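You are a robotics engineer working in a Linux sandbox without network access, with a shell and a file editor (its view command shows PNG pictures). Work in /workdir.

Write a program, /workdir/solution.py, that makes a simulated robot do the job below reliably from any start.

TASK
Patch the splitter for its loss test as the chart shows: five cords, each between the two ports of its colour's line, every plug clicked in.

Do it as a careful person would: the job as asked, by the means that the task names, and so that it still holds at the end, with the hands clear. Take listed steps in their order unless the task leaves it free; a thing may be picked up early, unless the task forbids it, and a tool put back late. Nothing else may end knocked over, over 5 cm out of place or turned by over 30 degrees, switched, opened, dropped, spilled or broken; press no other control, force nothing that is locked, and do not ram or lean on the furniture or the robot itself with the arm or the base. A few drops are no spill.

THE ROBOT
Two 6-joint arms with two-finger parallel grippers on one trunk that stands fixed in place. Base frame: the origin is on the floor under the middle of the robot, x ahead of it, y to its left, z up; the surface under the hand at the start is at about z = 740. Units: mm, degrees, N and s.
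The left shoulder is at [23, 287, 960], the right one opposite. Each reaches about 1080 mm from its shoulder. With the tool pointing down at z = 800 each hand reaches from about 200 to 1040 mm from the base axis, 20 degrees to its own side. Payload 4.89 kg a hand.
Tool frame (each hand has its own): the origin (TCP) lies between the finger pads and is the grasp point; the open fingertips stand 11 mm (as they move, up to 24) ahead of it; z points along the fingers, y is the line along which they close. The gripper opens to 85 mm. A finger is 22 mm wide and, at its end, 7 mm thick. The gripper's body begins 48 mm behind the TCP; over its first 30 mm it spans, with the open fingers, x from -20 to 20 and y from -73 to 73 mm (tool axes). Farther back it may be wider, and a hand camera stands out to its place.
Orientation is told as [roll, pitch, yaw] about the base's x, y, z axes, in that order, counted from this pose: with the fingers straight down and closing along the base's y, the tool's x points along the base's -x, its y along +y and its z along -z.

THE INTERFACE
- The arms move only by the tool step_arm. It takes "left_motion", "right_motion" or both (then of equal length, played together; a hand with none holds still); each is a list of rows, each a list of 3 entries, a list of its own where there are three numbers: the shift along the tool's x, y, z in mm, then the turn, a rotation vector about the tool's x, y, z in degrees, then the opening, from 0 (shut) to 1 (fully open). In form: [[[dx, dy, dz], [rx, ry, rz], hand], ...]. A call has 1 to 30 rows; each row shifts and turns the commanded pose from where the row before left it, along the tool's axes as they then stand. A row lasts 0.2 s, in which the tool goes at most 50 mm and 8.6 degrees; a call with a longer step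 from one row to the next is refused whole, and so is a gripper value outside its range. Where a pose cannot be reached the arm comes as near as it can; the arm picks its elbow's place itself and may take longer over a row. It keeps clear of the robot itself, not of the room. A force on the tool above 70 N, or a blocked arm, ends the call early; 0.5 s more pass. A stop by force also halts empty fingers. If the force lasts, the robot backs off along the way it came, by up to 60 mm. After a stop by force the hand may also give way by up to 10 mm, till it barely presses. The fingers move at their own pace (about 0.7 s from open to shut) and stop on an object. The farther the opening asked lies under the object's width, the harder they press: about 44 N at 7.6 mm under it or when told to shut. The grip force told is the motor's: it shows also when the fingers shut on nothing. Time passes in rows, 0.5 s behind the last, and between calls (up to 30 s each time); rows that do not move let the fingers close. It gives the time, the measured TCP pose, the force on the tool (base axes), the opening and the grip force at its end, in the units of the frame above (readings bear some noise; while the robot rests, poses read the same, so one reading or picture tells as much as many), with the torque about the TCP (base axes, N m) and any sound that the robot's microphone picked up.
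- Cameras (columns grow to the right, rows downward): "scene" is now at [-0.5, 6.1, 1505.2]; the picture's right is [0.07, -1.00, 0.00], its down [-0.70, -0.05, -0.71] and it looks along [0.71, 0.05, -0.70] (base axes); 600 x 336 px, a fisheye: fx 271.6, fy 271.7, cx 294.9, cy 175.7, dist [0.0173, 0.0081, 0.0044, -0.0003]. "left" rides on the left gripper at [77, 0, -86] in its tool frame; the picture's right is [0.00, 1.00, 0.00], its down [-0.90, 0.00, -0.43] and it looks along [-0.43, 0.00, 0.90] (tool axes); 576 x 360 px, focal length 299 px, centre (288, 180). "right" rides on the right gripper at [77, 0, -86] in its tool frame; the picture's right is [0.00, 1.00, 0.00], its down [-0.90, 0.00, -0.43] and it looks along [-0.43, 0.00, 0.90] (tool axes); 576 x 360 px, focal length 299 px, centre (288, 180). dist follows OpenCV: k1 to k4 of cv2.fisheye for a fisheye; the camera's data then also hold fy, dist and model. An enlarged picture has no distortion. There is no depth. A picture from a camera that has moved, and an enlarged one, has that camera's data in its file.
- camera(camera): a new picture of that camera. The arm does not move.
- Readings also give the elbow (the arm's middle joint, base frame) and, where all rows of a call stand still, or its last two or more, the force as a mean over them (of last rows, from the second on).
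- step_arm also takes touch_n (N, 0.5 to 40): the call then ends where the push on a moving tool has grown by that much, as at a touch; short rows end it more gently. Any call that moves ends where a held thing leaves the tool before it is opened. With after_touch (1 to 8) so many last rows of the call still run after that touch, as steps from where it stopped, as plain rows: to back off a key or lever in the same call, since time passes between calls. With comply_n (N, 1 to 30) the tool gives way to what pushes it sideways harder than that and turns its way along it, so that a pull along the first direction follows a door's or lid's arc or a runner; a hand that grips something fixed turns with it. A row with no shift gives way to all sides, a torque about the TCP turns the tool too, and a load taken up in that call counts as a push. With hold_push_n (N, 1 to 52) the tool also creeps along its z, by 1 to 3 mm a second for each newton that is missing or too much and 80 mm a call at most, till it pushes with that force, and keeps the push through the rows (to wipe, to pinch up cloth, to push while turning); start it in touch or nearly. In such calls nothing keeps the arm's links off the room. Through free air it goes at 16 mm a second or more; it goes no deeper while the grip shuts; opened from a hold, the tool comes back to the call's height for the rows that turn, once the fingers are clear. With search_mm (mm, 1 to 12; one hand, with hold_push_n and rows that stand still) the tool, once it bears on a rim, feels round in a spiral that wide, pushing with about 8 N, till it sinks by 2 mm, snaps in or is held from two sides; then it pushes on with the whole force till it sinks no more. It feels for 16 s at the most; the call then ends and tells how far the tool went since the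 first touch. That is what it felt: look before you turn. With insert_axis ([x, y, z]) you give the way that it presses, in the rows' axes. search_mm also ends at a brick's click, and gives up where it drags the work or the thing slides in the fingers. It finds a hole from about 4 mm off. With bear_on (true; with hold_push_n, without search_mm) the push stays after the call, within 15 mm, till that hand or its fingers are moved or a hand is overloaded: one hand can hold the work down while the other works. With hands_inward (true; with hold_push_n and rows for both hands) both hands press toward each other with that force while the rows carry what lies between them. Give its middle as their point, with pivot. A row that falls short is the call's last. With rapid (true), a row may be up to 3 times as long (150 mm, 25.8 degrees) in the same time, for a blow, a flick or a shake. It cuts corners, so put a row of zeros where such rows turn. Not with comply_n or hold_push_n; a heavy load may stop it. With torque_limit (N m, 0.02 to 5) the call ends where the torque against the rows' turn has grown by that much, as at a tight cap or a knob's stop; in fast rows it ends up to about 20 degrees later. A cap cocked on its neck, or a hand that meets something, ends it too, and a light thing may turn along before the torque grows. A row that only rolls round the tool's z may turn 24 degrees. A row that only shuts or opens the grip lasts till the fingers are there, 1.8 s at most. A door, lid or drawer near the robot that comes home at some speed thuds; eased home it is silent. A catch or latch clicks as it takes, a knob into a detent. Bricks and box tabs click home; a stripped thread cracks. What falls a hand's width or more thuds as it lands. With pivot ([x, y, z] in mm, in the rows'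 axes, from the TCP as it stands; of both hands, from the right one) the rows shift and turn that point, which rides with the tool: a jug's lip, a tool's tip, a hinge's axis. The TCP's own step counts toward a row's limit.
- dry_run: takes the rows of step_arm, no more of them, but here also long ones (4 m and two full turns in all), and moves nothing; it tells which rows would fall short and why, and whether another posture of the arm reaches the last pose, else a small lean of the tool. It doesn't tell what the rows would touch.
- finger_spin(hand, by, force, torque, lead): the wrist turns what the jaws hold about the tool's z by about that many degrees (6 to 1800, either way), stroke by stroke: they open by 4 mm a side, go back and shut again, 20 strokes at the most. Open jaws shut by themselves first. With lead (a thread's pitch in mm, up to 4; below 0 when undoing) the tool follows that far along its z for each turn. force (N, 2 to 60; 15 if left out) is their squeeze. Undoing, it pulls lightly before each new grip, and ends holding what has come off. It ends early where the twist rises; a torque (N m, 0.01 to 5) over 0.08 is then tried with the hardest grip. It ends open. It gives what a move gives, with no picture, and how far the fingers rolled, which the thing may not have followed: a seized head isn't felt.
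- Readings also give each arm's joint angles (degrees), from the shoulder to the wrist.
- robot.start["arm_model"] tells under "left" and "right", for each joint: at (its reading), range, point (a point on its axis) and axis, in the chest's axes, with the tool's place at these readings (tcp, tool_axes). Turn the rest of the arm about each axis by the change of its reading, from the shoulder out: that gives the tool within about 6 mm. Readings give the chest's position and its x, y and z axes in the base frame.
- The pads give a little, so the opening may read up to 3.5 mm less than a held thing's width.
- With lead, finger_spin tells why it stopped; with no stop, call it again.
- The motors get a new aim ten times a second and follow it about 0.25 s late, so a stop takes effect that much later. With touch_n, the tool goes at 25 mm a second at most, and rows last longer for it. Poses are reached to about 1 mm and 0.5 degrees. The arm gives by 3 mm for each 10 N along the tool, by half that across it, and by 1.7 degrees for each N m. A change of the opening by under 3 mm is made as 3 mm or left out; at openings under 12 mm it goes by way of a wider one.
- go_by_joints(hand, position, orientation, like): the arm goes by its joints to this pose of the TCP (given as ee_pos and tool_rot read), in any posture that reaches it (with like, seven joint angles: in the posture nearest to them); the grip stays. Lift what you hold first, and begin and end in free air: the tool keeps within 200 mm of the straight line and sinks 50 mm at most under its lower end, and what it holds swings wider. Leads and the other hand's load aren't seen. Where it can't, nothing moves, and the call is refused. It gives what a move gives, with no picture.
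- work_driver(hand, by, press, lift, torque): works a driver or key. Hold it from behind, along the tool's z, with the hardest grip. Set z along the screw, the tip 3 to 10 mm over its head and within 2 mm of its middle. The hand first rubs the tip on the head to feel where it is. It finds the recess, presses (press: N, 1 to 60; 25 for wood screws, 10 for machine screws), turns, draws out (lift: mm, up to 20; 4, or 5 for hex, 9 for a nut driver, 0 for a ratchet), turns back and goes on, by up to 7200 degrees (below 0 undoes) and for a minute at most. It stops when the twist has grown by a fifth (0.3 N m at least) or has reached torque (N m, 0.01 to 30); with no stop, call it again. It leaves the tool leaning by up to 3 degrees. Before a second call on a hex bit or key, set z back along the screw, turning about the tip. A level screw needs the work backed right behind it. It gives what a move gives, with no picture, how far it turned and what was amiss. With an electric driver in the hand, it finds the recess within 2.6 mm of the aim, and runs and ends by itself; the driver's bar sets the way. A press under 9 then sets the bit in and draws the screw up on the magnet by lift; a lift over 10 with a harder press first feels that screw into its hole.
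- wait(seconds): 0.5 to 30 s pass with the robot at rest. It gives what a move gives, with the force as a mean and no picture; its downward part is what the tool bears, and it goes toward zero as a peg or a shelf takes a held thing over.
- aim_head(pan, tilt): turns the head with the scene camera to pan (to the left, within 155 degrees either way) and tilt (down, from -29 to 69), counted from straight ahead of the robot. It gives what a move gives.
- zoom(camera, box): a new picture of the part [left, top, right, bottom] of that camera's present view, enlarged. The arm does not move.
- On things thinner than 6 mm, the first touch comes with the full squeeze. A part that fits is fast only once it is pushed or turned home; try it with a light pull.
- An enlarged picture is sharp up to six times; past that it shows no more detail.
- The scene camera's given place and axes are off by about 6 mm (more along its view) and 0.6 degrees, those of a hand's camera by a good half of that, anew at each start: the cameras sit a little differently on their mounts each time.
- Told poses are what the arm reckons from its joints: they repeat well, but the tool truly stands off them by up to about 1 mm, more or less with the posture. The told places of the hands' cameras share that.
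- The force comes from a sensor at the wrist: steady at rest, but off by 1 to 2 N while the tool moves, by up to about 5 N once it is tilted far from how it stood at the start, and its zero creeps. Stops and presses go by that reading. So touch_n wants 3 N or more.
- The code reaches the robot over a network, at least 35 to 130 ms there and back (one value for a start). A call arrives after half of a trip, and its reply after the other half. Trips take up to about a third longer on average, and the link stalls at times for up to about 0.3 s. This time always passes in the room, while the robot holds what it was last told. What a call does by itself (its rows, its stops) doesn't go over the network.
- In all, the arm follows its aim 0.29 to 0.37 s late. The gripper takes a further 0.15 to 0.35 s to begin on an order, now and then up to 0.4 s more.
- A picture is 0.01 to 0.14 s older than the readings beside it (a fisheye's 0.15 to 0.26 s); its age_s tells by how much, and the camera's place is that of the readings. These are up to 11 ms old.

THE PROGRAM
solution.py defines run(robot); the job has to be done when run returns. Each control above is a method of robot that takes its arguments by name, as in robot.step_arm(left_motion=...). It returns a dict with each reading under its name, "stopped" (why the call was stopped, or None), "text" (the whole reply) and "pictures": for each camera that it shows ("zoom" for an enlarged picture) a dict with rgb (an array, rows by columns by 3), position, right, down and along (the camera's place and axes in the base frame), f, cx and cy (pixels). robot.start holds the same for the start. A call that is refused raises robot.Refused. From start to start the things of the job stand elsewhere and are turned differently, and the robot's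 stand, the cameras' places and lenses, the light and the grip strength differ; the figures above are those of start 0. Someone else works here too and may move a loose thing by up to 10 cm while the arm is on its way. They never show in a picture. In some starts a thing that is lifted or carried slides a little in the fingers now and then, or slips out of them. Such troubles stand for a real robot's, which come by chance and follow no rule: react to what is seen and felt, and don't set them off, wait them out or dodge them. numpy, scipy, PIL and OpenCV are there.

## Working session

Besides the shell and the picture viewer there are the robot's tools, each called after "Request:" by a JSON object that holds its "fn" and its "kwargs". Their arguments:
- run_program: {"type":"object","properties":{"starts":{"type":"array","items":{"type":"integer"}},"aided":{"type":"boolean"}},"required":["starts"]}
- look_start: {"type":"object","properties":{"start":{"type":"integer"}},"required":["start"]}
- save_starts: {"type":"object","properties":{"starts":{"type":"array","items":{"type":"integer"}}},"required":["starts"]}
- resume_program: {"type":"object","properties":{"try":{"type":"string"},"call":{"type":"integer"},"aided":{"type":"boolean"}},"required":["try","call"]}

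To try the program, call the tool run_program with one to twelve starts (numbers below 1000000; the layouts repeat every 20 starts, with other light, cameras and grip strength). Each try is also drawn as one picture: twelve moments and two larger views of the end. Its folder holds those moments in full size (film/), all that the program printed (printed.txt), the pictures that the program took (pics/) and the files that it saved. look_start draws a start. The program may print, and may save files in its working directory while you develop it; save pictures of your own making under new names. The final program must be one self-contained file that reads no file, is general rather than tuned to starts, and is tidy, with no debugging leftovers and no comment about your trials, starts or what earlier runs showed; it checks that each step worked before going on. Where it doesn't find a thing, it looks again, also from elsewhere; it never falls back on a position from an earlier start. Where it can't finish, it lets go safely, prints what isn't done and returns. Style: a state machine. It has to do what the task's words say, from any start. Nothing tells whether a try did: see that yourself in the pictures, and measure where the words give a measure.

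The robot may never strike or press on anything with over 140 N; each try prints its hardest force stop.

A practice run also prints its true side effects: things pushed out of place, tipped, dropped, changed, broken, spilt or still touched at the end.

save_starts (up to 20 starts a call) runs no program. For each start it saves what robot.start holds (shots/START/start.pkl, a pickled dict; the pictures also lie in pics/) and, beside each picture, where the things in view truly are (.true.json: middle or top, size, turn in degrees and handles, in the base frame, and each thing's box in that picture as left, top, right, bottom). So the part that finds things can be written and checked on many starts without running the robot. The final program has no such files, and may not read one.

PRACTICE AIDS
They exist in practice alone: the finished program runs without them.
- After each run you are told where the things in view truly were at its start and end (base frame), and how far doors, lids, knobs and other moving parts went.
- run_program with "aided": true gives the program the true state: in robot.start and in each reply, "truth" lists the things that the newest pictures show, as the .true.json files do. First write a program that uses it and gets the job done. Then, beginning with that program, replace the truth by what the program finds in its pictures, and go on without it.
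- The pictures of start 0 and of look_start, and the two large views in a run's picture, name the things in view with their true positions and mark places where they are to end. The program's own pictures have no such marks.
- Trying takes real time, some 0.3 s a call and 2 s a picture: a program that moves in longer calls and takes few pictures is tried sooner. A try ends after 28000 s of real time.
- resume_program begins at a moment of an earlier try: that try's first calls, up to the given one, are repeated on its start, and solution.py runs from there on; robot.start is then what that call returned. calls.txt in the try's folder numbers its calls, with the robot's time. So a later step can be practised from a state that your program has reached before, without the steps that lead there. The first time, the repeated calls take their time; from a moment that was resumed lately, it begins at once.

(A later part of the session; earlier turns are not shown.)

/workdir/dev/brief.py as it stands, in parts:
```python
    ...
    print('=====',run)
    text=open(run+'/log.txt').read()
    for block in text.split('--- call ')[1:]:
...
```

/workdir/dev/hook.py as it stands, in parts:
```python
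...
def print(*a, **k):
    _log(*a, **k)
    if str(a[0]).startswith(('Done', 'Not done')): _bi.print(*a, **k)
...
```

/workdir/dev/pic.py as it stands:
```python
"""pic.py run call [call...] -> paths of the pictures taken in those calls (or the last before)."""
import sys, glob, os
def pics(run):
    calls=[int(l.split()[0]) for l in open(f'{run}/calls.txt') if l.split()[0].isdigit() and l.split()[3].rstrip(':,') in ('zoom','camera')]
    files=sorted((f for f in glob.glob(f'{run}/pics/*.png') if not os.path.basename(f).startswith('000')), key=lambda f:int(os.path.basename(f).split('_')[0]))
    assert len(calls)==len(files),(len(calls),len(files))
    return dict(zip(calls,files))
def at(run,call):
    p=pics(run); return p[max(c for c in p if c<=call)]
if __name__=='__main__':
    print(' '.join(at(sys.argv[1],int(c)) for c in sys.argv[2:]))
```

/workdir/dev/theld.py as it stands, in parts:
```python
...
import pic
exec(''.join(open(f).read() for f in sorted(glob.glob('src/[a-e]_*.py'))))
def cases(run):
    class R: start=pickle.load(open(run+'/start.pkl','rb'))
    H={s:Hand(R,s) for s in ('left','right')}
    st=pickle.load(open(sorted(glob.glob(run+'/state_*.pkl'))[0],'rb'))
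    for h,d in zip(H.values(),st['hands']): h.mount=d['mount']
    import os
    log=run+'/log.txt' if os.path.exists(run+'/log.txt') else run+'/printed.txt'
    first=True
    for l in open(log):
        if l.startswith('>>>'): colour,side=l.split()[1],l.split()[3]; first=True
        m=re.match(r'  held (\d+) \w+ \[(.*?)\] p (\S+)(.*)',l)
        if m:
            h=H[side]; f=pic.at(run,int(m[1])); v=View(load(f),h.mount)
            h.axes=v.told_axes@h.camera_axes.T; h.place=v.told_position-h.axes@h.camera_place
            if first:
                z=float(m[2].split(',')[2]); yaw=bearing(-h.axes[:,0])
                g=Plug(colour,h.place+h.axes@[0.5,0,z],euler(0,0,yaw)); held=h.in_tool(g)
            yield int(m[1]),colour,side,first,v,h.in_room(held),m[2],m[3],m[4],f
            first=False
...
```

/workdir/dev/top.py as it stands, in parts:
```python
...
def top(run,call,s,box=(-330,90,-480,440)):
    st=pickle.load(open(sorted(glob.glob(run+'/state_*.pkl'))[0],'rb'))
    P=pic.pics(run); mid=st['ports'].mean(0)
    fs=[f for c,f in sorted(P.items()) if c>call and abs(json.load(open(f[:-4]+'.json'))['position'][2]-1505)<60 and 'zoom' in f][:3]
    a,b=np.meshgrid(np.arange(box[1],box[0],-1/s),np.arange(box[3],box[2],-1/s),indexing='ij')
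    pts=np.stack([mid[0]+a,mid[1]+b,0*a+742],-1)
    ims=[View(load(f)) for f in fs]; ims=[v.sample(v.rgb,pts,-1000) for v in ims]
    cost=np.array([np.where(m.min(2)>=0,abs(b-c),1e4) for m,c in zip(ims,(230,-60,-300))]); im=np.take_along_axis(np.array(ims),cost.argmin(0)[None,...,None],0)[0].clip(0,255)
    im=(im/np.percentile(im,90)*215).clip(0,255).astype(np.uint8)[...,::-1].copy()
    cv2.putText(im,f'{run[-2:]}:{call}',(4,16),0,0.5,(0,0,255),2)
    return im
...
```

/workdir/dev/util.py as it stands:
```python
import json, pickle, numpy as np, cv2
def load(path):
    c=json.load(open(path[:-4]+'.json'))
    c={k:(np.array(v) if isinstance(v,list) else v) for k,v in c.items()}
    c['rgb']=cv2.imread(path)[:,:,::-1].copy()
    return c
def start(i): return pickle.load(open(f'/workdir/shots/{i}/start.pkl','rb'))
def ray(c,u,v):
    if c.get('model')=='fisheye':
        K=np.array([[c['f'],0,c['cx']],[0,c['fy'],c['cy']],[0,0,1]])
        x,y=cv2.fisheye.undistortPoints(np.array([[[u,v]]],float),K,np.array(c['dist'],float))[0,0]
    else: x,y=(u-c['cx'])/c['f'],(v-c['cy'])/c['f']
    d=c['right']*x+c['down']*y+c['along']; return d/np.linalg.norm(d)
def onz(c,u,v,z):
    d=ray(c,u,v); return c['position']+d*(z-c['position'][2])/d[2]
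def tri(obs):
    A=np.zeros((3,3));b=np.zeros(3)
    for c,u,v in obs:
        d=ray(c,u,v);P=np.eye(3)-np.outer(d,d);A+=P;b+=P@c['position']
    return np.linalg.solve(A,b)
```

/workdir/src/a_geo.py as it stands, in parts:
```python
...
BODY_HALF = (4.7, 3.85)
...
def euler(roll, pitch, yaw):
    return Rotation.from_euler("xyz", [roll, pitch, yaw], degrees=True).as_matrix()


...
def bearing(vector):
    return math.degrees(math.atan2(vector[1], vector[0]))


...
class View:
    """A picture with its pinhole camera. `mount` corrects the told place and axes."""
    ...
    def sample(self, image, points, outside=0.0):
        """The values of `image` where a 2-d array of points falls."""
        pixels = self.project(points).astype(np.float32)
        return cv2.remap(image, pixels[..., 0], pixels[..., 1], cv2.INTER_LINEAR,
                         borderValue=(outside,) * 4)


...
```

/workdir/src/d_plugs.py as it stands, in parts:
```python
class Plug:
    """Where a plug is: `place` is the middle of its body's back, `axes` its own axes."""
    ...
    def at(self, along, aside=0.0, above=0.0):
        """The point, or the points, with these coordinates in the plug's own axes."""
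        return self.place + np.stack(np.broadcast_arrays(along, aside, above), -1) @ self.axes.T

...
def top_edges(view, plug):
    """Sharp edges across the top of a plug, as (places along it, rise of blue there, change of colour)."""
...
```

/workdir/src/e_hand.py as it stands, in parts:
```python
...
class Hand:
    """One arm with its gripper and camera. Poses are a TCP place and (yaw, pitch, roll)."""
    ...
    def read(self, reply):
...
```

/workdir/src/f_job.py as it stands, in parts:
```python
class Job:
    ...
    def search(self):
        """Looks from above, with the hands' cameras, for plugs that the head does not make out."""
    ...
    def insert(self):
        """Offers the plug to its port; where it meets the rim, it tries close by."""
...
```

View /workdir/v/a.png

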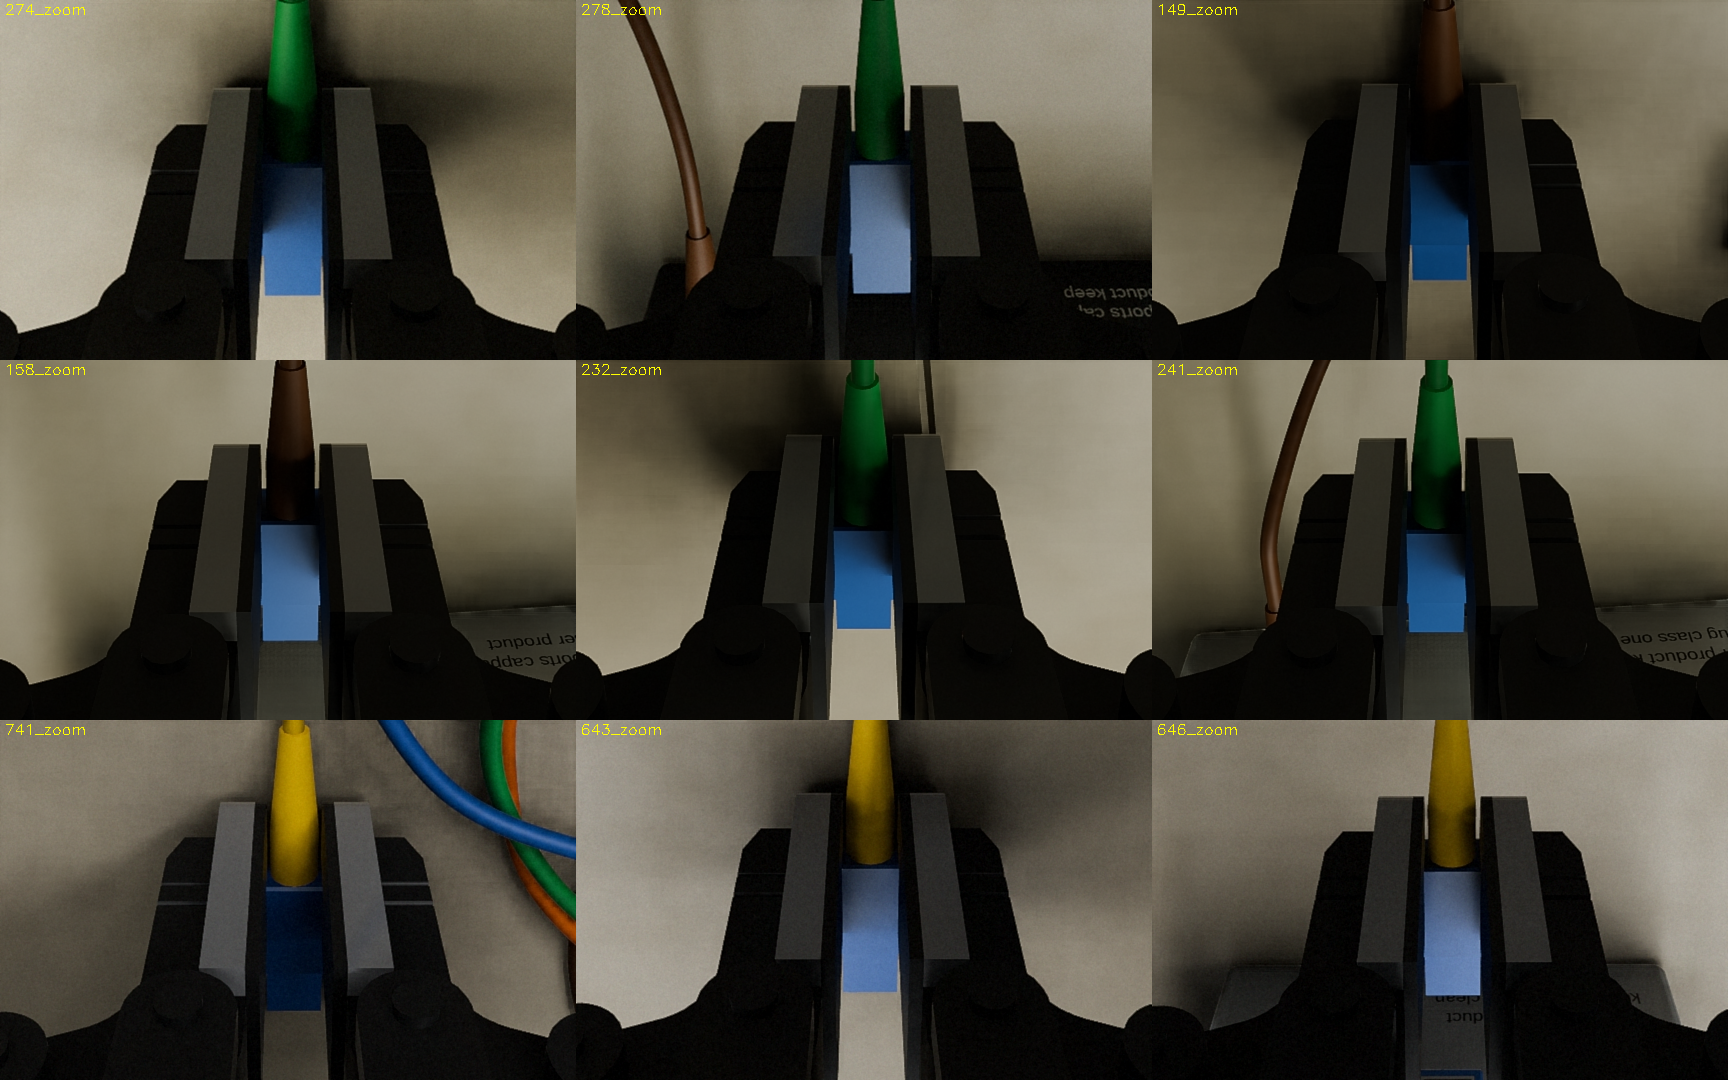

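```bash
cd /workdir && cat > dev/held_cases.py <<'EOF'
import sys,glob,re,pickle,os; sys.path.insert(0,'dev')
from util import *
import pic
exec(''.join(open(f).read() for f in sorted(glob.glob('src/[a-e]_*.py'))))
def groups(run):
    class R: start=pickle.load(open(run+'/start.pkl','rb'))
    H={s:Hand(R,s) for s in ('left','right')}
    st=pickle.load(open(sorted(glob.glob(run+'/state_*.pkl'))[0],'rb'))
    for h,d in zip(H.values(),st['hands']): h.mount=d['mount']; h.white=d['white']; h.bench=d['bench']
    log=run+'/log.txt' if os.path.exists(run+'/log.txt') else run+'/printed.txt'
    P=pic.pics(run); g=None; out=[]
    for l in open(log):
        if l.startswith('>>>'):
            w=l.split(); g=dict(run=run,colour=w[1],side=w[3],pics=[],presses=[]); out.append(g)
        m=re.match(r'  fit \[(.*?)\] y (\S+) dip (\S+) s (\S+)(.*)',l)
        if m and g: g['fit']=(np.array(eval(m[1])),float(m[2]),float(m[3])); g['fitT']=m[5]
        m=re.match(r'  grasp (\d+) tips (\S+) op (\S+)',l)
        if m and g: g['tips']=float(m[2])
        if l.startswith('  press') and g: g['presses'].append(l.strip())
        m=re.match(r'  held (\d+) (\w+) \[(.*?)\] p (\S+)(.*)',l)
        if m and g:
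            h=H[g['side']]; n=int(m[1]); f=P[max(c for c in P if c<=n)]; v=View(load(f),h.mount)
            axes=v.told_axes@h.camera_axes.T; place=v.told_position-axes@h.camera_place
            t=re.search(r'T \[(.*?)\] t(\S+)',m[5])
            v.rgb=v.rgb.astype(np.uint8)
            g['pics'].append(dict(n=n,f=f,view=v.__dict__,axes=axes,place=place,ok=m[2],old=np.array(eval(m[3])),oldp=float(m[4]),T=t and np.array(eval(t[1])),Tt=t and float(t[2]),npress=len(g['presses'])))
            g['white']=h.white; g['bench']=h.bench
    return [g for g in out if g['pics'] and 'fit' in g]
if __name__=='__main__':
    G=[]
    for run in sys.argv[2:]:
        try: x=groups(run); G+=x; print(run,len(x))
        except Exception as e: print(run,'ERR',repr(e))
    pickle.dump(G,open(sys.argv[1],'wb'))
EOF
python3 dev/held_cases.py /tmp/held.pkl runs/016_* runs/019_* runs/021_* runs/022_*
```

```text
runs/016_start43 11
runs/016_start45 11
runs/016_start46 13
runs/016_start47 7
runs/016_start48 11
runs/016_start49 11
runs/016_start50 10
runs/016_start51 14
runs/019_start67 6
runs/019_start68 12
runs/021_start67 ERR AssertionError((153, 87))
runs/022_start52 10
runs/022_start53 17
runs/022_start54 11
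runs/022_start55 11
runs/022_start56 10
runs/022_start57 11
runs/022_start58 10
runs/022_start59 10
```

```bash
cd /workdir && cat > dev/th2.py <<'EOF'
import sys,glob,re,pickle,os; sys.path.insert(0,'dev')
from util import *
exec(''.join(open(f).read() for f in sorted(glob.glob('src/[a-e]_*.py'))))
G=pickle.load(open('/tmp/held.pkl','rb'))
def mk(d):
    v=View.__new__(View); v.__dict__.update(d); v.rgb=v.rgb.astype(np.float32); return v
def first_guess(g):
    p=g['pics'][0]; at2,yaw,dip=g['fit']
    ax=euler(0,dip,bearing(-p['axes'][:,0])); place=at2-2*ax[:,0]
    if abs(g.get('tips',1)-1)<1.2: place[2]+=g.get('tips',1)-1.0
    held=Plug(g['colour'],(place-p['place'])@p['axes'],p['axes'].T@ax); held.place[1]=0
    return held
def room(p,held): return Plug(held.colour,p['place']+p['axes']@held.place,p['axes']@held.axes)
def tool(p,plug): return Plug(plug.colour,(plug.place-p['place'])@p['axes'],p['axes'].T@plug.axes)
if __name__=='__main__':
    import matplotlib; matplotlib.use('Agg'); import matplotlib.pyplot as plt
    fig,ax=plt.subplots(2,2,figsize=(18,10))
    along=np.arange(-14,42,0.1)
    for g in G:
        held=first_guess(g)
        for k,p in enumerate(g['pics'][:2]):
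            v=mk(p['view']); pl=room(p,held)
            strip=v.sample(v.rgb,pl.at(along[:,None],np.linspace(-2.8,2.8,41),BODY_HALF[1])).mean(1)
            s=strip/g['white']*g['white'].mean()+6
            ax[k,0].plot(along,np.log(s[:,2]/s[:,0]),lw=0.4,color='b' if g['colour']=='blue' else 'k')
            ax[k,1].plot(along,(s[:,2]-s[:,0]),lw=0.4,color='b' if g['colour']=='blue' else 'k')
    for a in ax.ravel(): a.grid()
    plt.tight_layout(); plt.savefig('v/a.png',dpi=90)
EOF
python3 dev/th2.py
```

```text
Traceback (most recent call last):
  File "/workdir/dev/th2.py", line 16, in <module>
    import matplotlib; matplotlib.use('Agg'); import matplotlib.pyplot as plt
    ^^^^^^^^^^^^^^^^^
ModuleNotFoundError: No module named 'matplotlib'
```

View /workdir/v/a.png

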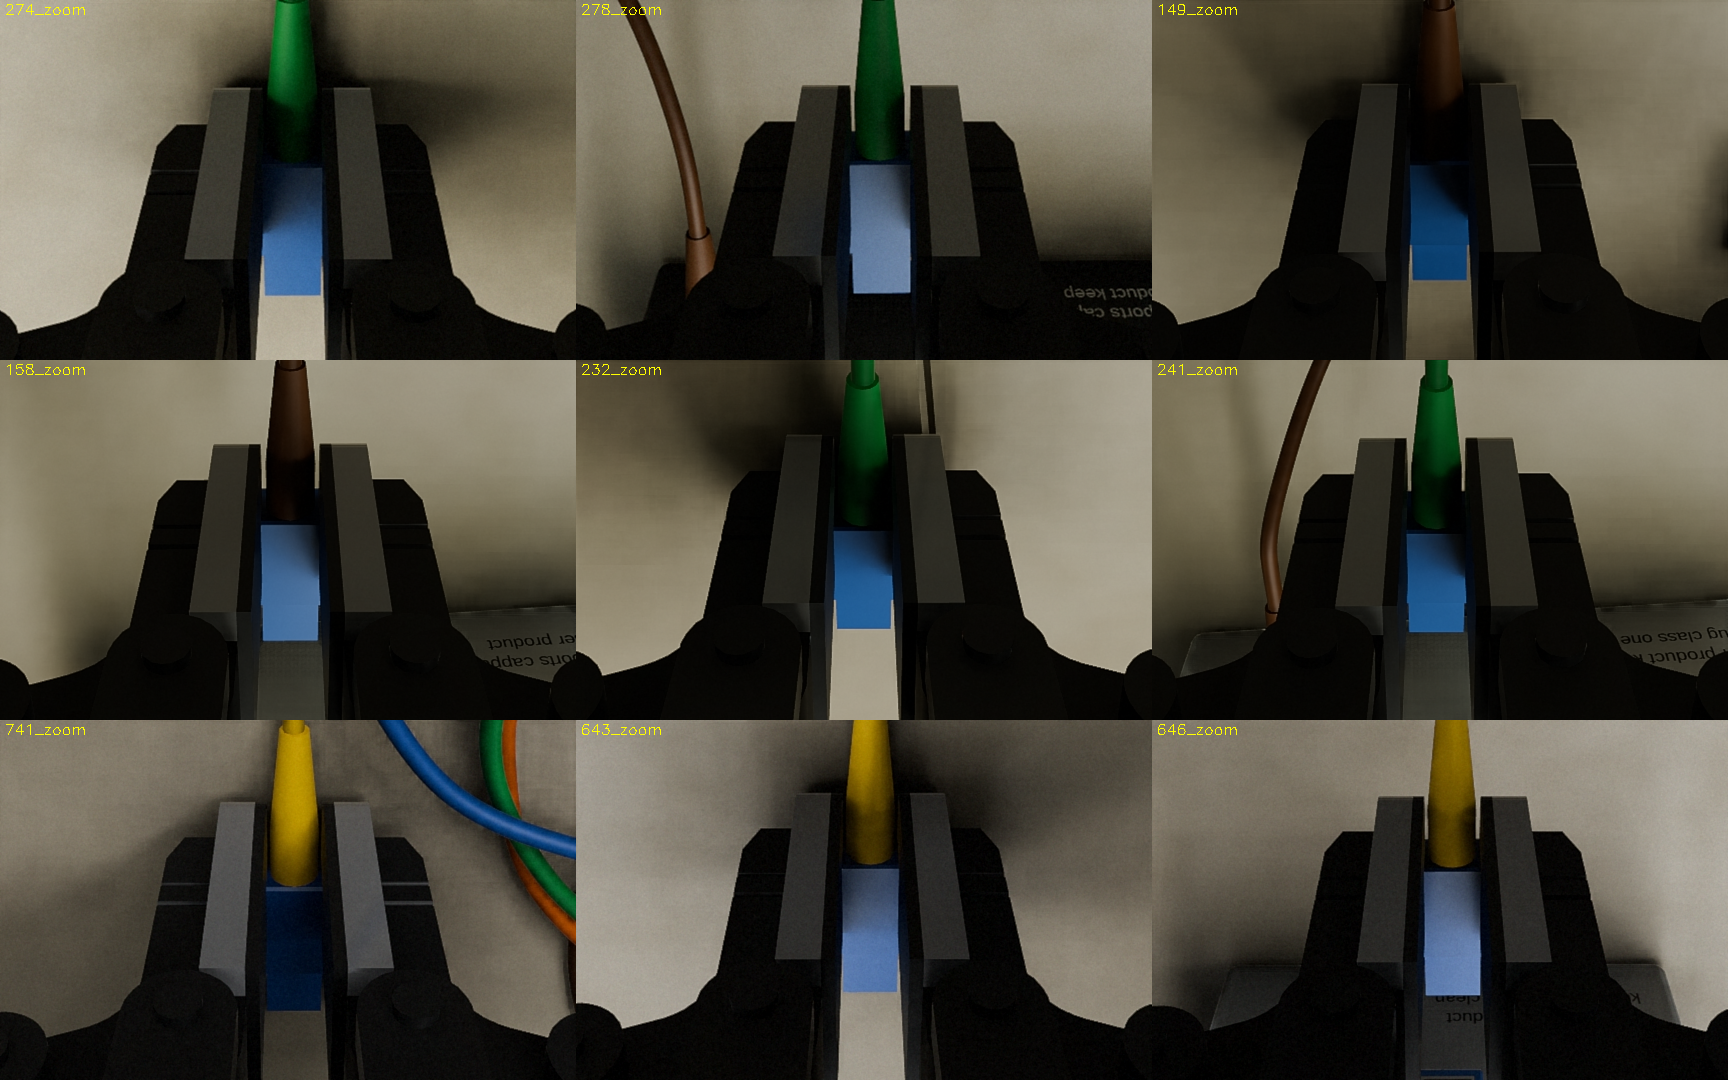

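```bash
cd /workdir && cat > dev/plot.py <<'EOF'
import numpy as np, cv2
class Plot:
    def __init__(s,xr,yr,w=800,h=450,xs=5,ys=None,title=''):
        s.xr,s.yr,s.w,s.h=xr,yr,w,h; s.im=np.full((h,w,3),255,np.uint8)
        for x in np.arange(np.ceil(xr[0]/xs)*xs,xr[1],xs):
            u=s.px([x],[0])[0][0]; cv2.line(s.im,(u,0),(u,h),(225,225,225)); cv2.putText(s.im,f'{x:g}',(u+2,h-4),0,0.4,(0,0,200))
        ys=ys or (yr[1]-yr[0])/8
        for y in np.arange(np.ceil(yr[0]/ys)*ys,yr[1],ys):
            v=s.px([0],[y])[0][1]; cv2.line(s.im,(0,v),(w,v),(225,225,225)); cv2.putText(s.im,f'{y:.3g}',(2,v-2),0,0.4,(0,0,200))
        cv2.putText(s.im,title,(60,14),0,0.5,(0,0,0))
    def px(s,x,y): return np.c_[(np.array(x)-s.xr[0])/(s.xr[1]-s.xr[0])*s.w,(s.yr[1]-np.array(y))/(s.yr[1]-s.yr[0])*s.h].round().astype(np.int32)
    def line(s,x,y,c=(0,0,0)): cv2.polylines(s.im,[s.px(x,y)],False,c,1,cv2.LINE_AA)
    def dots(s,x,y,c=(0,0,0)):
        for p in s.px(x,y): cv2.circle(s.im,tuple(int(v) for v in p),2,c,-1)
def save(rows,f='v/a.png'): cv2.imwrite(f,np.vstack([np.hstack([p.im for p in r]) for r in rows]))
EOF
python3 - <<'EOF'
s=open('/workdir/dev/th2.py').read()
s=s[:s.index("if __name__")]+'''if __name__=='__main__':
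    from plot import *
    ax=[[Plot((-14,42),(-1.5,2.5),ys=0.5),Plot((-14,42),(-100,200),ys=25)] for k in range(2)]
    along=np.arange(-14,42,0.1)
    for g in G:
        held=first_guess(g)
        for k,p in enumerate(g['pics'][:2]):
            v=mk(p['view']); pl=room(p,held)
            strip=v.sample(v.rgb,pl.at(along[:,None],np.linspace(-2.8,2.8,41),BODY_HALF[1])).mean(1)
            s=strip/g['white']*g['white'].mean()+6
            c=(255,0,0) if g['colour']=='blue' else tuple(int(x) for x in np.random.randint(0,150,3))
            ax[k][0].line(along,np.log(s[:,2]/s[:,0]),c); ax[k][1].line(along,s[:,2]-s[:,0],c)
    save(ax)
'''
open('/workdir/dev/th2.py','w').write(s)
EOF
python3 dev/th2.py
```

```text
(no output)
```

View /workdir/v/a.png

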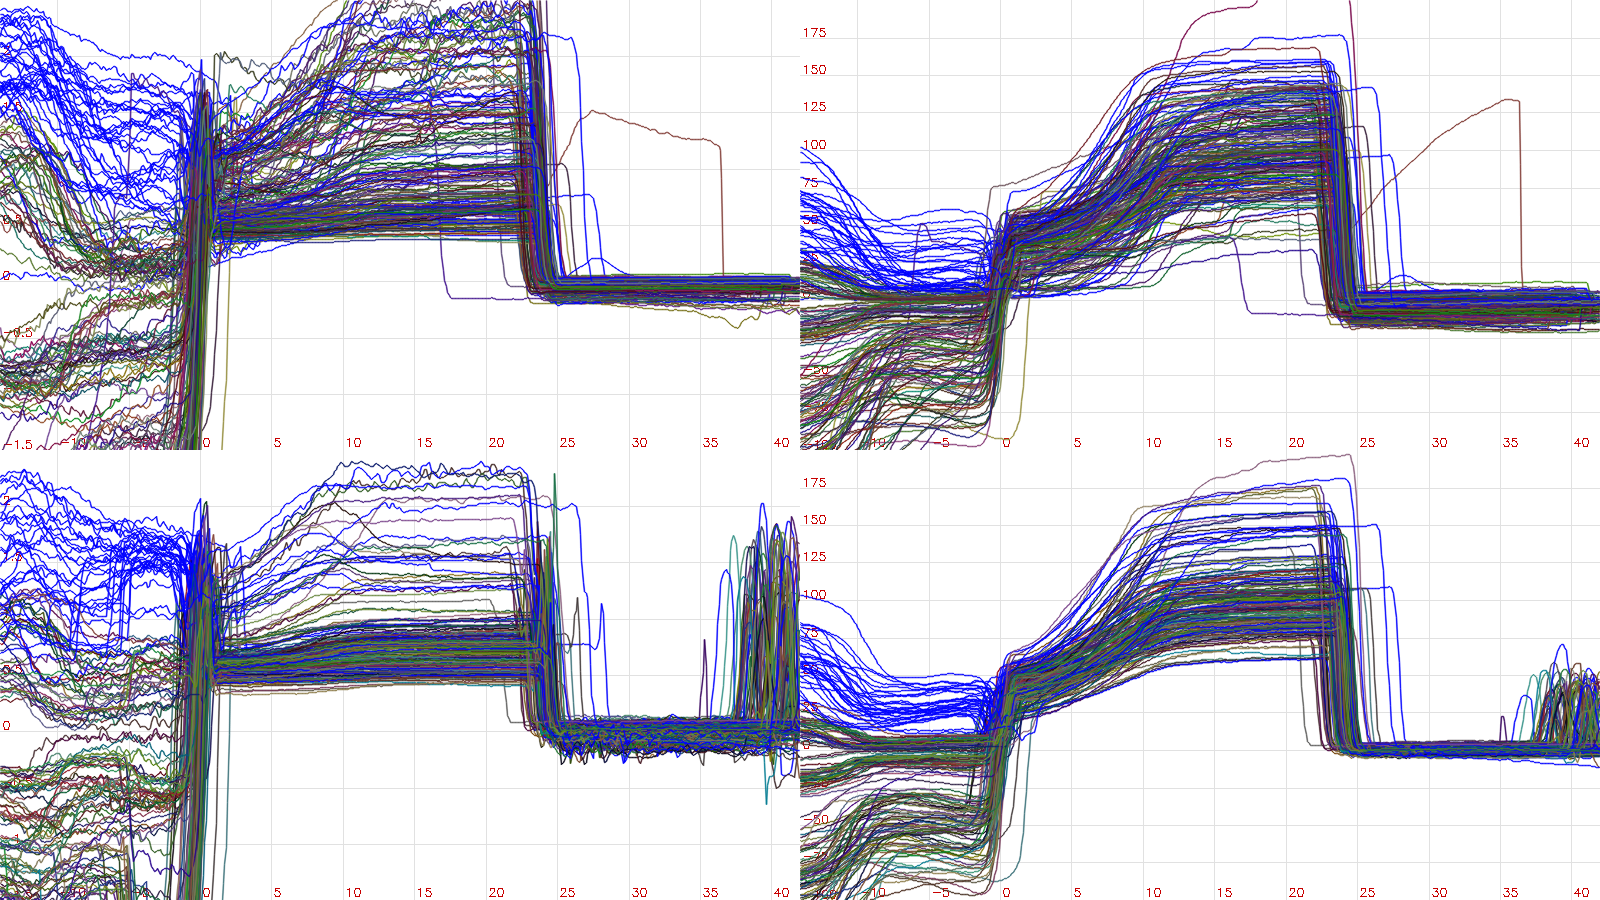

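```bash
cd /workdir && cat > dev/th3.py <<'EOF'
from th2 import *
from plot import *
def face(view,guess,white):
    tint=(view.rgb/white@[-1.0,0.0,1.0]).astype(np.float32)
    along=np.arange(8.0,38.0,0.04); across=np.linspace(-2.8,2.8,41)
    prof=view.sample(tint,guess.at(along[:,None],across,BODY_HALF[1])).mean(1)
    fall=-ndimage.gaussian_filter1d(prof,6.0,order=1)*15
    pk=(fall==ndimage.maximum_filter1d(fall,49))&(fall>max(0.3*fall.max(),0.05))
    if not pk.any(): return None
    nose=along[pk][0]
    aside=np.arange(-7,7,0.02)
    sec=view.sample(tint,guess.at(nose-np.linspace(1,4.5,36)[:,None],aside,BODY_HALF[1])).mean(0)
    sl=ndimage.gaussian_filter1d(sec,8.0,order=1)
    right,left=aside[np.argmax(sl*(aside<-2))],aside[np.argmin(sl*(aside>2))]
    a,rise,ch=top_edges(view,guess)
    k=(np.abs(nose-a-22)<7)&(rise>0)
    rear=a[k][np.argmax(rise[k])] if k.any() else np.nan
    return np.array([rear,nose,left-right,(left+right)/2,fall[pk][0],rise[k].max() if k.any() else 0])
if __name__=='__main__':
    R=[]
    for g in G:
        held=first_guess(g); F=[]
        for p in g['pics']:
            F.append(face(mk(p['view']),room(p,held),g['white']))
        g['F']=F
        if F[0] is None or any(f is None for f in F): print('none',g['run'],[p['n'] for p in g['pics']]); continue
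        if len(F)>1:
            R.append(np.r_[F[0],F[1]]); d=F[1]-F[0]
            if not(abs(d[0])<0.35 and abs(d[1])<0.35 and abs(d[2])<0.2 and abs(d[3])<0.2): print(g['run'][5:],g['pics'][0]['n'],g['pics'][1]['n'],g['colour'],F[0].round(2),d[:4].round(2),g['pics'][0]['Tt'],g['pics'][1]['Tt'])
        else: print('single',g['run'][5:],g['pics'][0]['n'],F[0].round(2))
    R=np.array(R); D=R[:,6:]-R[:,:6]
    print('first med',np.nanmedian(R[:,:6],0).round(2),'sd',np.nanstd(R[:,:6],0).round(2),'min',np.nanmin(R[:,:6],0).round(2))
    print('diff med',np.nanmedian(D,0).round(2),'mad',(1.48*np.nanmedian(abs(D-np.nanmedian(D,0)),0)).round(3),len(R))
EOF
cd dev && cd .. && PYTHONPATH=dev python3 dev/th3.py
```

```text
Traceback (most recent call last):
  File "/workdir/dev/th3.py", line 1, in <module>
    from th2 import *
  File "/workdir/dev/th2.py", line 2, in <module>
    from util import *
  File "/workdir/dev/util.py", line 1, in <module>
    import json, pickle, numpy as np, cv2
ModuleNotFoundError: No module named 'cv2'
```

```bash
cd /workdir && python3 dev/th3.py
```

```text
016_start43 63 66 blue [-0.44 23.52  8.3   0.47  0.61  1.04] [ 0.56  0.16  0.32 -0.04] 90.0 90.0
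016_start43 99 102 brown [-0.32 22.2   8.24  0.46  0.58  2.2 ] [0.72 0.16 0.24 0.  ] 90.0 90.0
016_start43 228 231 blue [ 3.68 27.96  8.62  0.65  0.41  5.01] [-0.56 -0.04  0.14 -0.17] 92.0 93.0
single 016_start43 260 [-0.04 22.92  8.18  0.35  0.2   0.67]
016_start43 279 282 green [-0.4  23.52  8.26  0.39  0.55  1.64] [0.56 0.24 0.32 0.  ] 90.0 91.0
016_start45 65 68 green [ 0.68 23.96  8.42  0.45  0.5   1.56] [-0.04  0.2   0.24 -0.04] 90.0 90.0
016_start45 132 135 brown [ 0.44 23.88  8.44  1.16  0.39  6.11] [-0.52 -0.32  0.1   0.09] 90.0 90.0
016_start45 182 185 green [ 0.32 23.64  8.44  0.5   0.58  1.45] [-0.08  0.32  0.22 -0.07] 90.0 90.0
016_start45 217 220 blue [-0.28 23.76  8.46  0.43  0.63  0.96] [ 0.6   0.24  0.22 -0.05] 90.0 90.0
016_start45 265 269 orange [ 0.2  24.16  8.42  0.57  0.54  1.33] [ 0.68  0.24  0.24 -0.1 ] 90.0 90.0
016_start45 302 305 yellow [-0.32 23.4   8.3   1.23  0.65  1.58] [ 0.8   0.08  0.24 -0.06] 93.0 93.0
016_start45 372 375 yellow [ 0.4  24.6   8.36  1.18  0.61  1.13] [ 0.88  0.16  0.2  -0.06] 90.0 90.0
single 016_start45 502 [ 2.36 25.08  8.54  0.53  0.48  4.48]
016_start46 128 131 green [ 0.24 22.8   9.32 -0.62  0.32  5.97] [ 0.    0.04 -0.8  -0.3 ] 90.0 90.0
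016_start46 373 376 yellow [-0.12 24.24  8.44 -0.88  0.62  0.79] [ 0.92  0.12  0.12 -0.02] 90.0 90.0
single 016_start46 479 [-0.28 25.08  7.36 -1.66  0.31  2.88]
016_start47 63 66 green [-0.52 23.52  8.28  0.34  0.6   2.54] [ 0.76  0.2   0.32 -0.04] 90.0 90.0
016_start47 96 99 brown [-0.96 23.2   8.28  0.48  0.58  2.16] [ 0.88  0.24  0.3  -0.11] 90.0 90.0
016_start47 132 135 yellow [ 0.68 24.2   8.46 -1.33  0.32  4.43] [0.   0.12 0.22 0.13] 90.0 90.0
016_start47 163 166 yellow [ 0.44 24.36  8.54 -1.27  0.4   3.69] [-0.04  0.24  0.22  0.15] 91.0 91.0
016_start47 203 206 green [-0.08 24.16  8.28  0.36  0.58  1.97] [ 0.76  0.24  0.36 -0.06] 90.0 90.0
016_start47 336 339 orange [-1.12 22.28  8.4  -1.36  0.39  1.91] [-0.04  0.32  0.32  0.16] 90.0 90.0
016_start48 63 66 green [ 0.36 24.32  8.34  0.61  0.56  1.11] [ 0.56  0.16  0.24 -0.06] 90.0 90.0
016_start48 207 210 green [ 0.16 23.96  8.38  0.63  0.53  3.01] [-0.6  -0.6   0.16 -0.04] 87.0 87.0
single 016_start48 269 [-0.16 23.88  8.46  0.99  0.39  1.76]
016_start48 290 294 orange [-0.08 24.08  8.36  0.46  0.53  1.35] [0.8  0.16 0.2  0.04] 90.0 90.0
single 016_start48 414 [ 0.28 23.96  8.58  1.75  0.39  5.44]
016_start48 489 492 brown [ 0.6  23.72  8.32  0.62  0.53  1.51] [ 0.72  0.2   0.26 -0.09] 88.0 87.0
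016_start49 63 66 brown [ 0.2  22.4   8.32  0.14  0.53  2.45] [-0.04  0.12  0.26 -0.01] 90.0 86.0
016_start49 99 102 green [-0.08 23.4   8.4   0.18  0.28  4.89] [0.   0.2  0.26 0.01] 90.0 90.0
016_start49 129 132 brown [ 0.2  23.76  8.34  0.13  0.49  4.4 ] [0.   0.28 0.36 0.06] 90.0 89.0
016_start49 164 167 blue [-0.96 23.96  8.48  0.14  0.53  0.7 ] [0.64 0.08 0.16 0.  ] 90.0 90.0
016_start49 197 200 yellow [ 0.6  24.08  8.46  0.17  0.37  3.34] [-0.04  0.24  0.28  0.02] 90.0 91.0
016_start49 232 235 blue [ 0.04 23.64  8.38  0.13  0.24  5.3 ] [0.   0.28 0.32 0.06] 90.0 90.0
single 016_start49 267 [ 0.2  23.84  8.42  0.15  0.29  5.67]
016_start49 282 286 orange [ 0.4  23.92  8.44  0.16  0.39  4.92] [0.   0.16 0.24 0.  ] 90.0 90.0
016_start49 315 318 yellow [ 0.64 24.12  8.4   0.16  0.35  4.78] [0.   0.24 0.26 0.05] 90.0 90.0
016_start49 348 351 orange [ 0.4  25.04  8.46  0.37  0.41  0.42] [0.64 0.24 0.32 0.1 ] 87.0 88.0
016_start49 385 388 green [ 0.2  23.68  8.38  0.17  0.36  5.26] [0.   0.24 0.28 0.02] 90.0 90.0
016_start50 63 66 green [-0.48 23.64  8.36 -0.08  0.52  1.45] [ 0.76  0.16  0.22 -0.05] 90.0 86.0
016_start50 95 98 brown [-0.2  22.64  8.18 -0.15  0.58  2.16] [0.6  0.16 0.24 0.  ] 90.0 90.0
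016_start50 126 129 brown [ 0.48 23.84  8.4   0.04  0.34  5.61] [0.   0.16 0.26 0.07] 90.0 90.0
016_start50 159 162 blue [-0.2  23.68  8.32 -0.1   0.51  1.26] [ 0.56  0.24  0.28 -0.06] 90.0 90.0
016_start50 210 213 green [5.600e-01 2.352e+01 8.260e+00 1.000e-02 5.200e-01 1.490e+00] [-0.04  0.24  0.38 -0.07] 85.0 84.0
016_start50 242 245 blue [-0.12 23.92  8.26 -0.17  0.54  1.53] [ 0.68  0.24  0.28 -0.02] 90.0 90.0
016_start50 338 341 orange [ 0.36 23.52  8.32  0.12  0.4   3.64] [-0.48  0.8   0.34  0.13] 85.0 87.0
016_start50 369 372 yellow [-0.24 23.8   8.32  0.04  0.48  1.63] [ 0.76  0.28  0.28 -0.04] 90.0 90.0
016_start51 61 64 green [-0.28 23.76  8.32 -0.62  0.5   0.96] [0.64 0.12 0.22 0.01] 90.0 90.0
single 016_start51 157 [-0.16 23.24  8.38 -0.65  0.52  2.88]
single 016_start51 251 [ 5.8  23.84  8.32 -0.52  0.46  0.23]
016_start51 269 272 green [-4.88 24.12  8.28 -0.6   0.52  0.3 ] [ 5.6   0.2   0.32 -0.04] 90.0 90.0
single 016_start51 302 [ 1.88 23.04  8.26 -0.61  0.41  0.29]
016_start51 356 359 orange [ 0.32 23.32  8.26  1.25  0.36  4.99] [-0.8   0.04  0.3  -0.03] 86.0 87.0
single 016_start51 386 [-4.04 24.32  8.34 -0.59  0.54  0.2 ]
016_start51 404 407 blue [-0.16 23.84  8.34 -0.67  0.52  1.28] [-0.04 -0.44  0.12 -0.02] 90.0 91.0
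016_start51 471 474 yellow [-0.12 24.    8.3  -0.61  0.64  1.5 ] [ 0.84  0.2   0.26 -0.01] 90.0 90.0
019_start67 128 135 brown [-0.72 23.24  8.3   1.01  0.57  2.06] [ 0.72  0.12  0.18 -0.09] 90.0 90.0
019_start67 224 227 orange [ 0.4  23.84  8.4  -0.32  0.28  4.21] [0.   0.16 0.24 0.02] 90.0 90.0
019_start67 724 731 yellow [ 0.36 24.28  8.48 -0.34  0.28  3.42] [ 0.    0.16  0.22 -0.03] 91.0 91.0
019_start67 769 772 yellow [ 0.16 23.64  8.38 -0.35  0.38  3.91] [0.   0.16 0.28 0.12] 90.0 90.0
single 019_start67 844 [ 0.6  24.48  8.5   1.09  0.39  3.98]
019_start68 69 76 yellow [ 0.96 24.56  8.5   1.05  0.4   4.38] [ 0.    0.12  0.22 -0.13] 90.0 90.0
019_start68 107 110 yellow [ 0.24 24.32  8.36  0.92  0.6   0.39] [0.76 0.2  0.24 0.14] 90.0 90.0
019_start68 217 220 brown [ 0.76 23.88  8.34  0.93  0.54  1.39] [ 0.84  0.16  0.28 -0.04] 90.0 90.0
single 019_start68 393 [ 1.24 22.72  8.24 -0.24  0.52  0.76]
019_start68 414 417 brown [ 0.36 22.6   8.18 -0.39  0.36  2.93] [ 0.76  0.12  0.2  -0.08] 84.0 83.0
019_start68 462 465 brown [-0.   22.44  8.2  -0.34  0.35  3.01] [ 0.8   0.12  0.18 -0.09] 83.0 83.0
019_start68 560 567 green [ 2.44 25.08  8.48 -0.42  0.61  4.17] [0.04 0.16 0.22 0.01] 81.0 77.0
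019_start68 597 600 green [ 0.88 24.24  8.4   0.92  0.57  0.53] [-0.04  0.2   0.24  0.14] 90.0 90.0
019_start68 631 634 blue [ 0.92 24.88  8.46 -0.33  0.5   2.79] [-0.04  0.2   0.22 -0.03] 82.0 78.0
022_start52 121 128 brown [-0.48 23.52  8.34  0.05  0.61  1.44] [ 0.72  0.16  0.22 -0.01] 90.0 86.0
022_start52 236 239 green [-0.24 23.92  8.36  0.4   0.44  1.31] [0.72 0.2  0.28 0.14] 90.0 90.0
022_start52 278 285 blue [-0.28 23.44  8.34  0.09  0.52  2.64] [-0.04  0.16  0.24 -0.08] 82.0 78.0
022_start52 321 324 blue [ 0.6  24.    8.4   0.38  0.32  2.65] [-0.04  0.12  0.24  0.16] 90.0 90.0
022_start52 381 388 orange [ 0.16 23.36  8.32  0.06  0.41  2.22] [ 0.76  0.08  0.12 -0.06] 82.0 81.0
022_start52 418 421 orange [-0.52 23.64  8.4   0.4   0.31  2.57] [0.8  0.2  0.28 0.16] 90.0 90.0
022_start52 504 507 yellow [ 0.28 23.72  8.36  0.42  0.32  4.23] [0.   0.16 0.24 0.14] 90.0 90.0
single 022_start53 121 [ 2.52 22.64  8.18 -0.03  0.7   0.25]
022_start53 148 155 brown [-8.000e-02  2.244e+01  8.280e+00 -2.000e-02  3.300e-01  1.920e+00] [-0.56 -0.36  0.04 -0.04] 81.0 84.0
022_start53 217 224 brown [ 0.96 22.56  8.3   0.05  0.63  2.22] [-0.8  -0.32  0.08 -0.08] 86.0 87.0
022_start53 332 335 green [ 0.16 23.44  8.36 -0.1   0.65  0.41] [-0.8  -0.12  0.16  0.14] 90.0 92.0
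022_start53 395 403 orange [ 1.04 23.88  8.36 -0.12  0.67  1.97] [-1.12 -0.36  0.1   0.03] 82.0 79.0
022_start53 548 555 yellow [ 0.24 23.24  8.28  1.38  0.46  2.58] [-0.08  0.08  0.22 -0.11] 93.0 93.0
022_start53 634 637 yellow [-0.76 23.76  8.4   1.26  0.46  0.93] [0.76 0.12 0.18 0.17] 91.0 90.0
single 022_start53 683 [  nan 24.    8.4   1.3   0.21  0.  ]
single 022_start53 708 [-4.64 23.8   8.4   1.5   0.2   0.51]
single 022_start53 734 [-2.2  16.8   8.24  1.28  0.18  0.03]
single 022_start53 758 [  nan 23.84  8.34  1.31  0.21  0.  ]
022_start54 124 131 brown [ 0.16 23.64  8.38 -1.03  0.48  3.18] [ 0.04  0.2   0.26 -0.03] 90.0 90.0
022_start54 162 165 brown [ 0.4  23.12  8.3  -1.09  0.51  3.74] [0.   0.2  0.3  0.15] 92.0 92.0
022_start54 199 206 green [ 0.56 23.8   8.34 -0.85  0.51  2.79] [ 0.04  0.32  0.26 -0.21] 82.0 78.0
022_start54 238 241 green [ 0.56 24.    8.36 -1.06  0.58  3.33] [-0.04  0.4   0.34  0.13] 90.0 90.0
single 022_start54 300 [  nan 22.84  8.16 -0.98  0.35  0.  ]
022_start54 326 334 orange [-0.16 22.96  8.28 -0.8   0.49  2.11] [ 0.04  0.32  0.3  -0.15] 79.0 75.0
022_start54 478 485 blue [-0.12 24.08  8.3  -1.07  0.54  2.27] [0.   0.32 0.34 0.01] 82.0 78.0
022_start55 165 168 brown [ 0.16 23.6   8.36  0.4   0.3   2.88] [0.   0.08 0.24 0.08] 90.0 90.0
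022_start55 317 320 blue [ 0.48 23.96  8.4   0.46  0.42  2.92] [0.   0.24 0.24 0.14] 90.0 90.0
single 022_start55 380 [  nan 23.08  8.26  0.41  0.32  0.  ]
022_start55 444 447 orange [ 0.72 24.2   8.4   0.46  0.35  3.44] [-0.04  0.2   0.22  0.11] 90.0 90.0
022_start56 120 127 brown [ 0.48 23.92  8.38  0.19  0.28  4.6 ] [-0.36  0.52  0.28 -0.06] 90.0 93.0
022_start56 196 203 green [ 1.52 24.16  8.36  0.2   0.45  3.54] [-0.32  0.56  0.28 -0.06] 85.0 82.0
022_start56 267 274 orange [ 0.8  24.24  8.38  0.11  0.44  1.93] [-0.4   0.4   0.26  0.01] 90.0 92.0
022_start56 308 311 orange [ 0.88 24.44  8.44  0.1   0.37  2.62] [0.   0.2  0.22 0.13] 90.0 90.0
022_start56 343 350 yellow [ 0.6  24.    8.4   0.2   0.49  2.11] [-0.28  0.52  0.28 -0.12] 90.0 92.0
022_start56 422 429 blue [-0.16 24.04  8.36  0.14  0.42  2.85] [-1.04 -0.44  0.18  0.01] 82.0 79.0
022_start57 460 463 blue [-0.44 23.68  8.44 -1.4   0.59  1.38] [0.64 0.08 0.12 0.1 ] 90.0 90.0
022_start57 495 502 yellow [ 0.4  23.84  8.44  1.22  0.31  5.36] [-0.04  0.2   0.24 -0.02] 90.0 90.0
022_start58 240 243 green [ 0.8  24.2   8.4   1.    0.61  1.81] [-0.04  0.12  0.22  0.07] 90.0 90.0
022_start58 373 380 orange [-0.4  22.56  8.26  0.89  0.29  1.44] [ 0.76  0.04  0.08 -0.04] 80.0 80.0
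022_start58 419 422 orange [-0.44 23.56  8.36  0.88  0.68  1.57] [0.8  0.12 0.2  0.18] 90.0 90.0
022_start58 456 463 yellow [-0.2  23.2   8.34  0.25  0.5   1.82] [0.   0.16 0.24 0.  ] 90.0 90.0
022_start59 167 170 brown [ 0.24 23.64  8.48 -1.08  0.48  3.8 ] [0.   0.08 0.08 0.24] 90.0 90.0
022_start59 308 315 orange [-0.   24.32  8.4  -0.84  0.6   1.45] [ 0.88  0.08  0.16 -0.06] 90.0 90.0
022_start59 458 466 yellow [ 1.32 24.56  8.46 -0.85  0.62  2.97] [  nan  0.16  0.12 -0.06] 83.0 79.0
first med [ 0.36 23.76  8.4   0.13  0.48  2.79] sd [0.75 0.75 0.11 0.79 0.11 1.58] min [-4.88 20.8   8.18 -1.48  0.24  0.3 ]
diff med [0.   0.12 0.18 0.01 0.01 0.42] mad [0.059 0.059 0.089 0.104 0.098 2.09 ] 177
```

```bash
cd /workdir && cat > /tmp/t.py <<'EOF'
import sys; sys.path.insert(0,'dev')
from th2 import *
R=[]
for g in G:
    at2,yaw,dip=g['fit']; m=re.search(r'T \[(.*?)\] y(\S+) t(\S+) \[(.*?)\]',g['fitT'])
    if not m: continue
    td=90-float(m[3]); foot=eval(m[4])[0]
    if abs(td)>1 or dip!=0:
        nz=at2[2]-22*math.sin(math.radians(dip))-g['bench']-3.85
        R.append((td,dip,round(nz,1),foot))
R.sort(); print(' | '.join('%g %g %g %g'%(a,b,c,d-740) for a,b,c,d in R))
EOF
python3 /tmp/t.py
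```

```text
-6 -7 4.7 -1 | -4 -3 3.4 1 | -3 -5 2.9 -1 | -3 -4 1.9 -1 | -3 -4 2.2 -1 | -3 -4 2.3 -1 | -2 -5 2.5 -1 | -2 -4 1.1 -1 | -1 -4 -0.6 0 | -1 -1 2.5 0 | 0 -6 3.1 0 | 0 -4 -0.1 0 | 0 -4 0.5 0 | 0 -4 1.8 0 | 0 -4 1.8 0 | 0 -3 -2.3 0 | 0 -3 0.4 0 | 0 -3 1.3 0 | 0 -3 1.5 0 | 0 -3 1.6 0 | 0 -3 1.6 0 | 0 -3 1.7 0 | 0 2 2.1 3 | 3 0 0 0 | 3 0 0 0 | 3 4 -0.3 -1 | 3 4 0.6 0 | 4 0 0 -1 | 4 0 0 -1 | 4 4 0.6 -1 | 4 4 1 -1 | 5 4 -0.8 -1 | 5 4 0.2 -1 | 5 5 -2.3 -1 | 5 5 -0.4 -1 | 5 5 0.2 -1 | 5 6 0.5 -1 | 6 3 1.6 -1 | 7 4 1.1 -1 | 7 5 0.7 -1 | 7 6 -0.3 -1 | 7 7 -1.1 -1 | 8 7 -0.5 -1 | 8 7 -0.1 -1 | 8 7 0.1 -1 | 8 7 0.1 -1 | 8 7 0.4 -1 | 8 7 0.9 -1 | 8 8 -1 -1 | 8 8 -0.8 -1 | 8 8 -0.8 -1 | 8 8 0.2 -1 | 8 9 -3.4 -1 | 8 9 -2.7 -1 | 8 9 -1.4 -1 | 8 9 -0.9 -1 | 8 9 0 -1 | 8 10 -1.3 -1 | 8 10 -1.2 -1 | 9 6 1.1 -1 | 9 7 -1.9 -1 | 9 8 1.3 -1 | 10 9 -0.7 -1 | 10 9 0.8 -1 | 10 11 -0.9 -1 | 11 11 -0.9 -1 | 11 12 -0.4 -1
```

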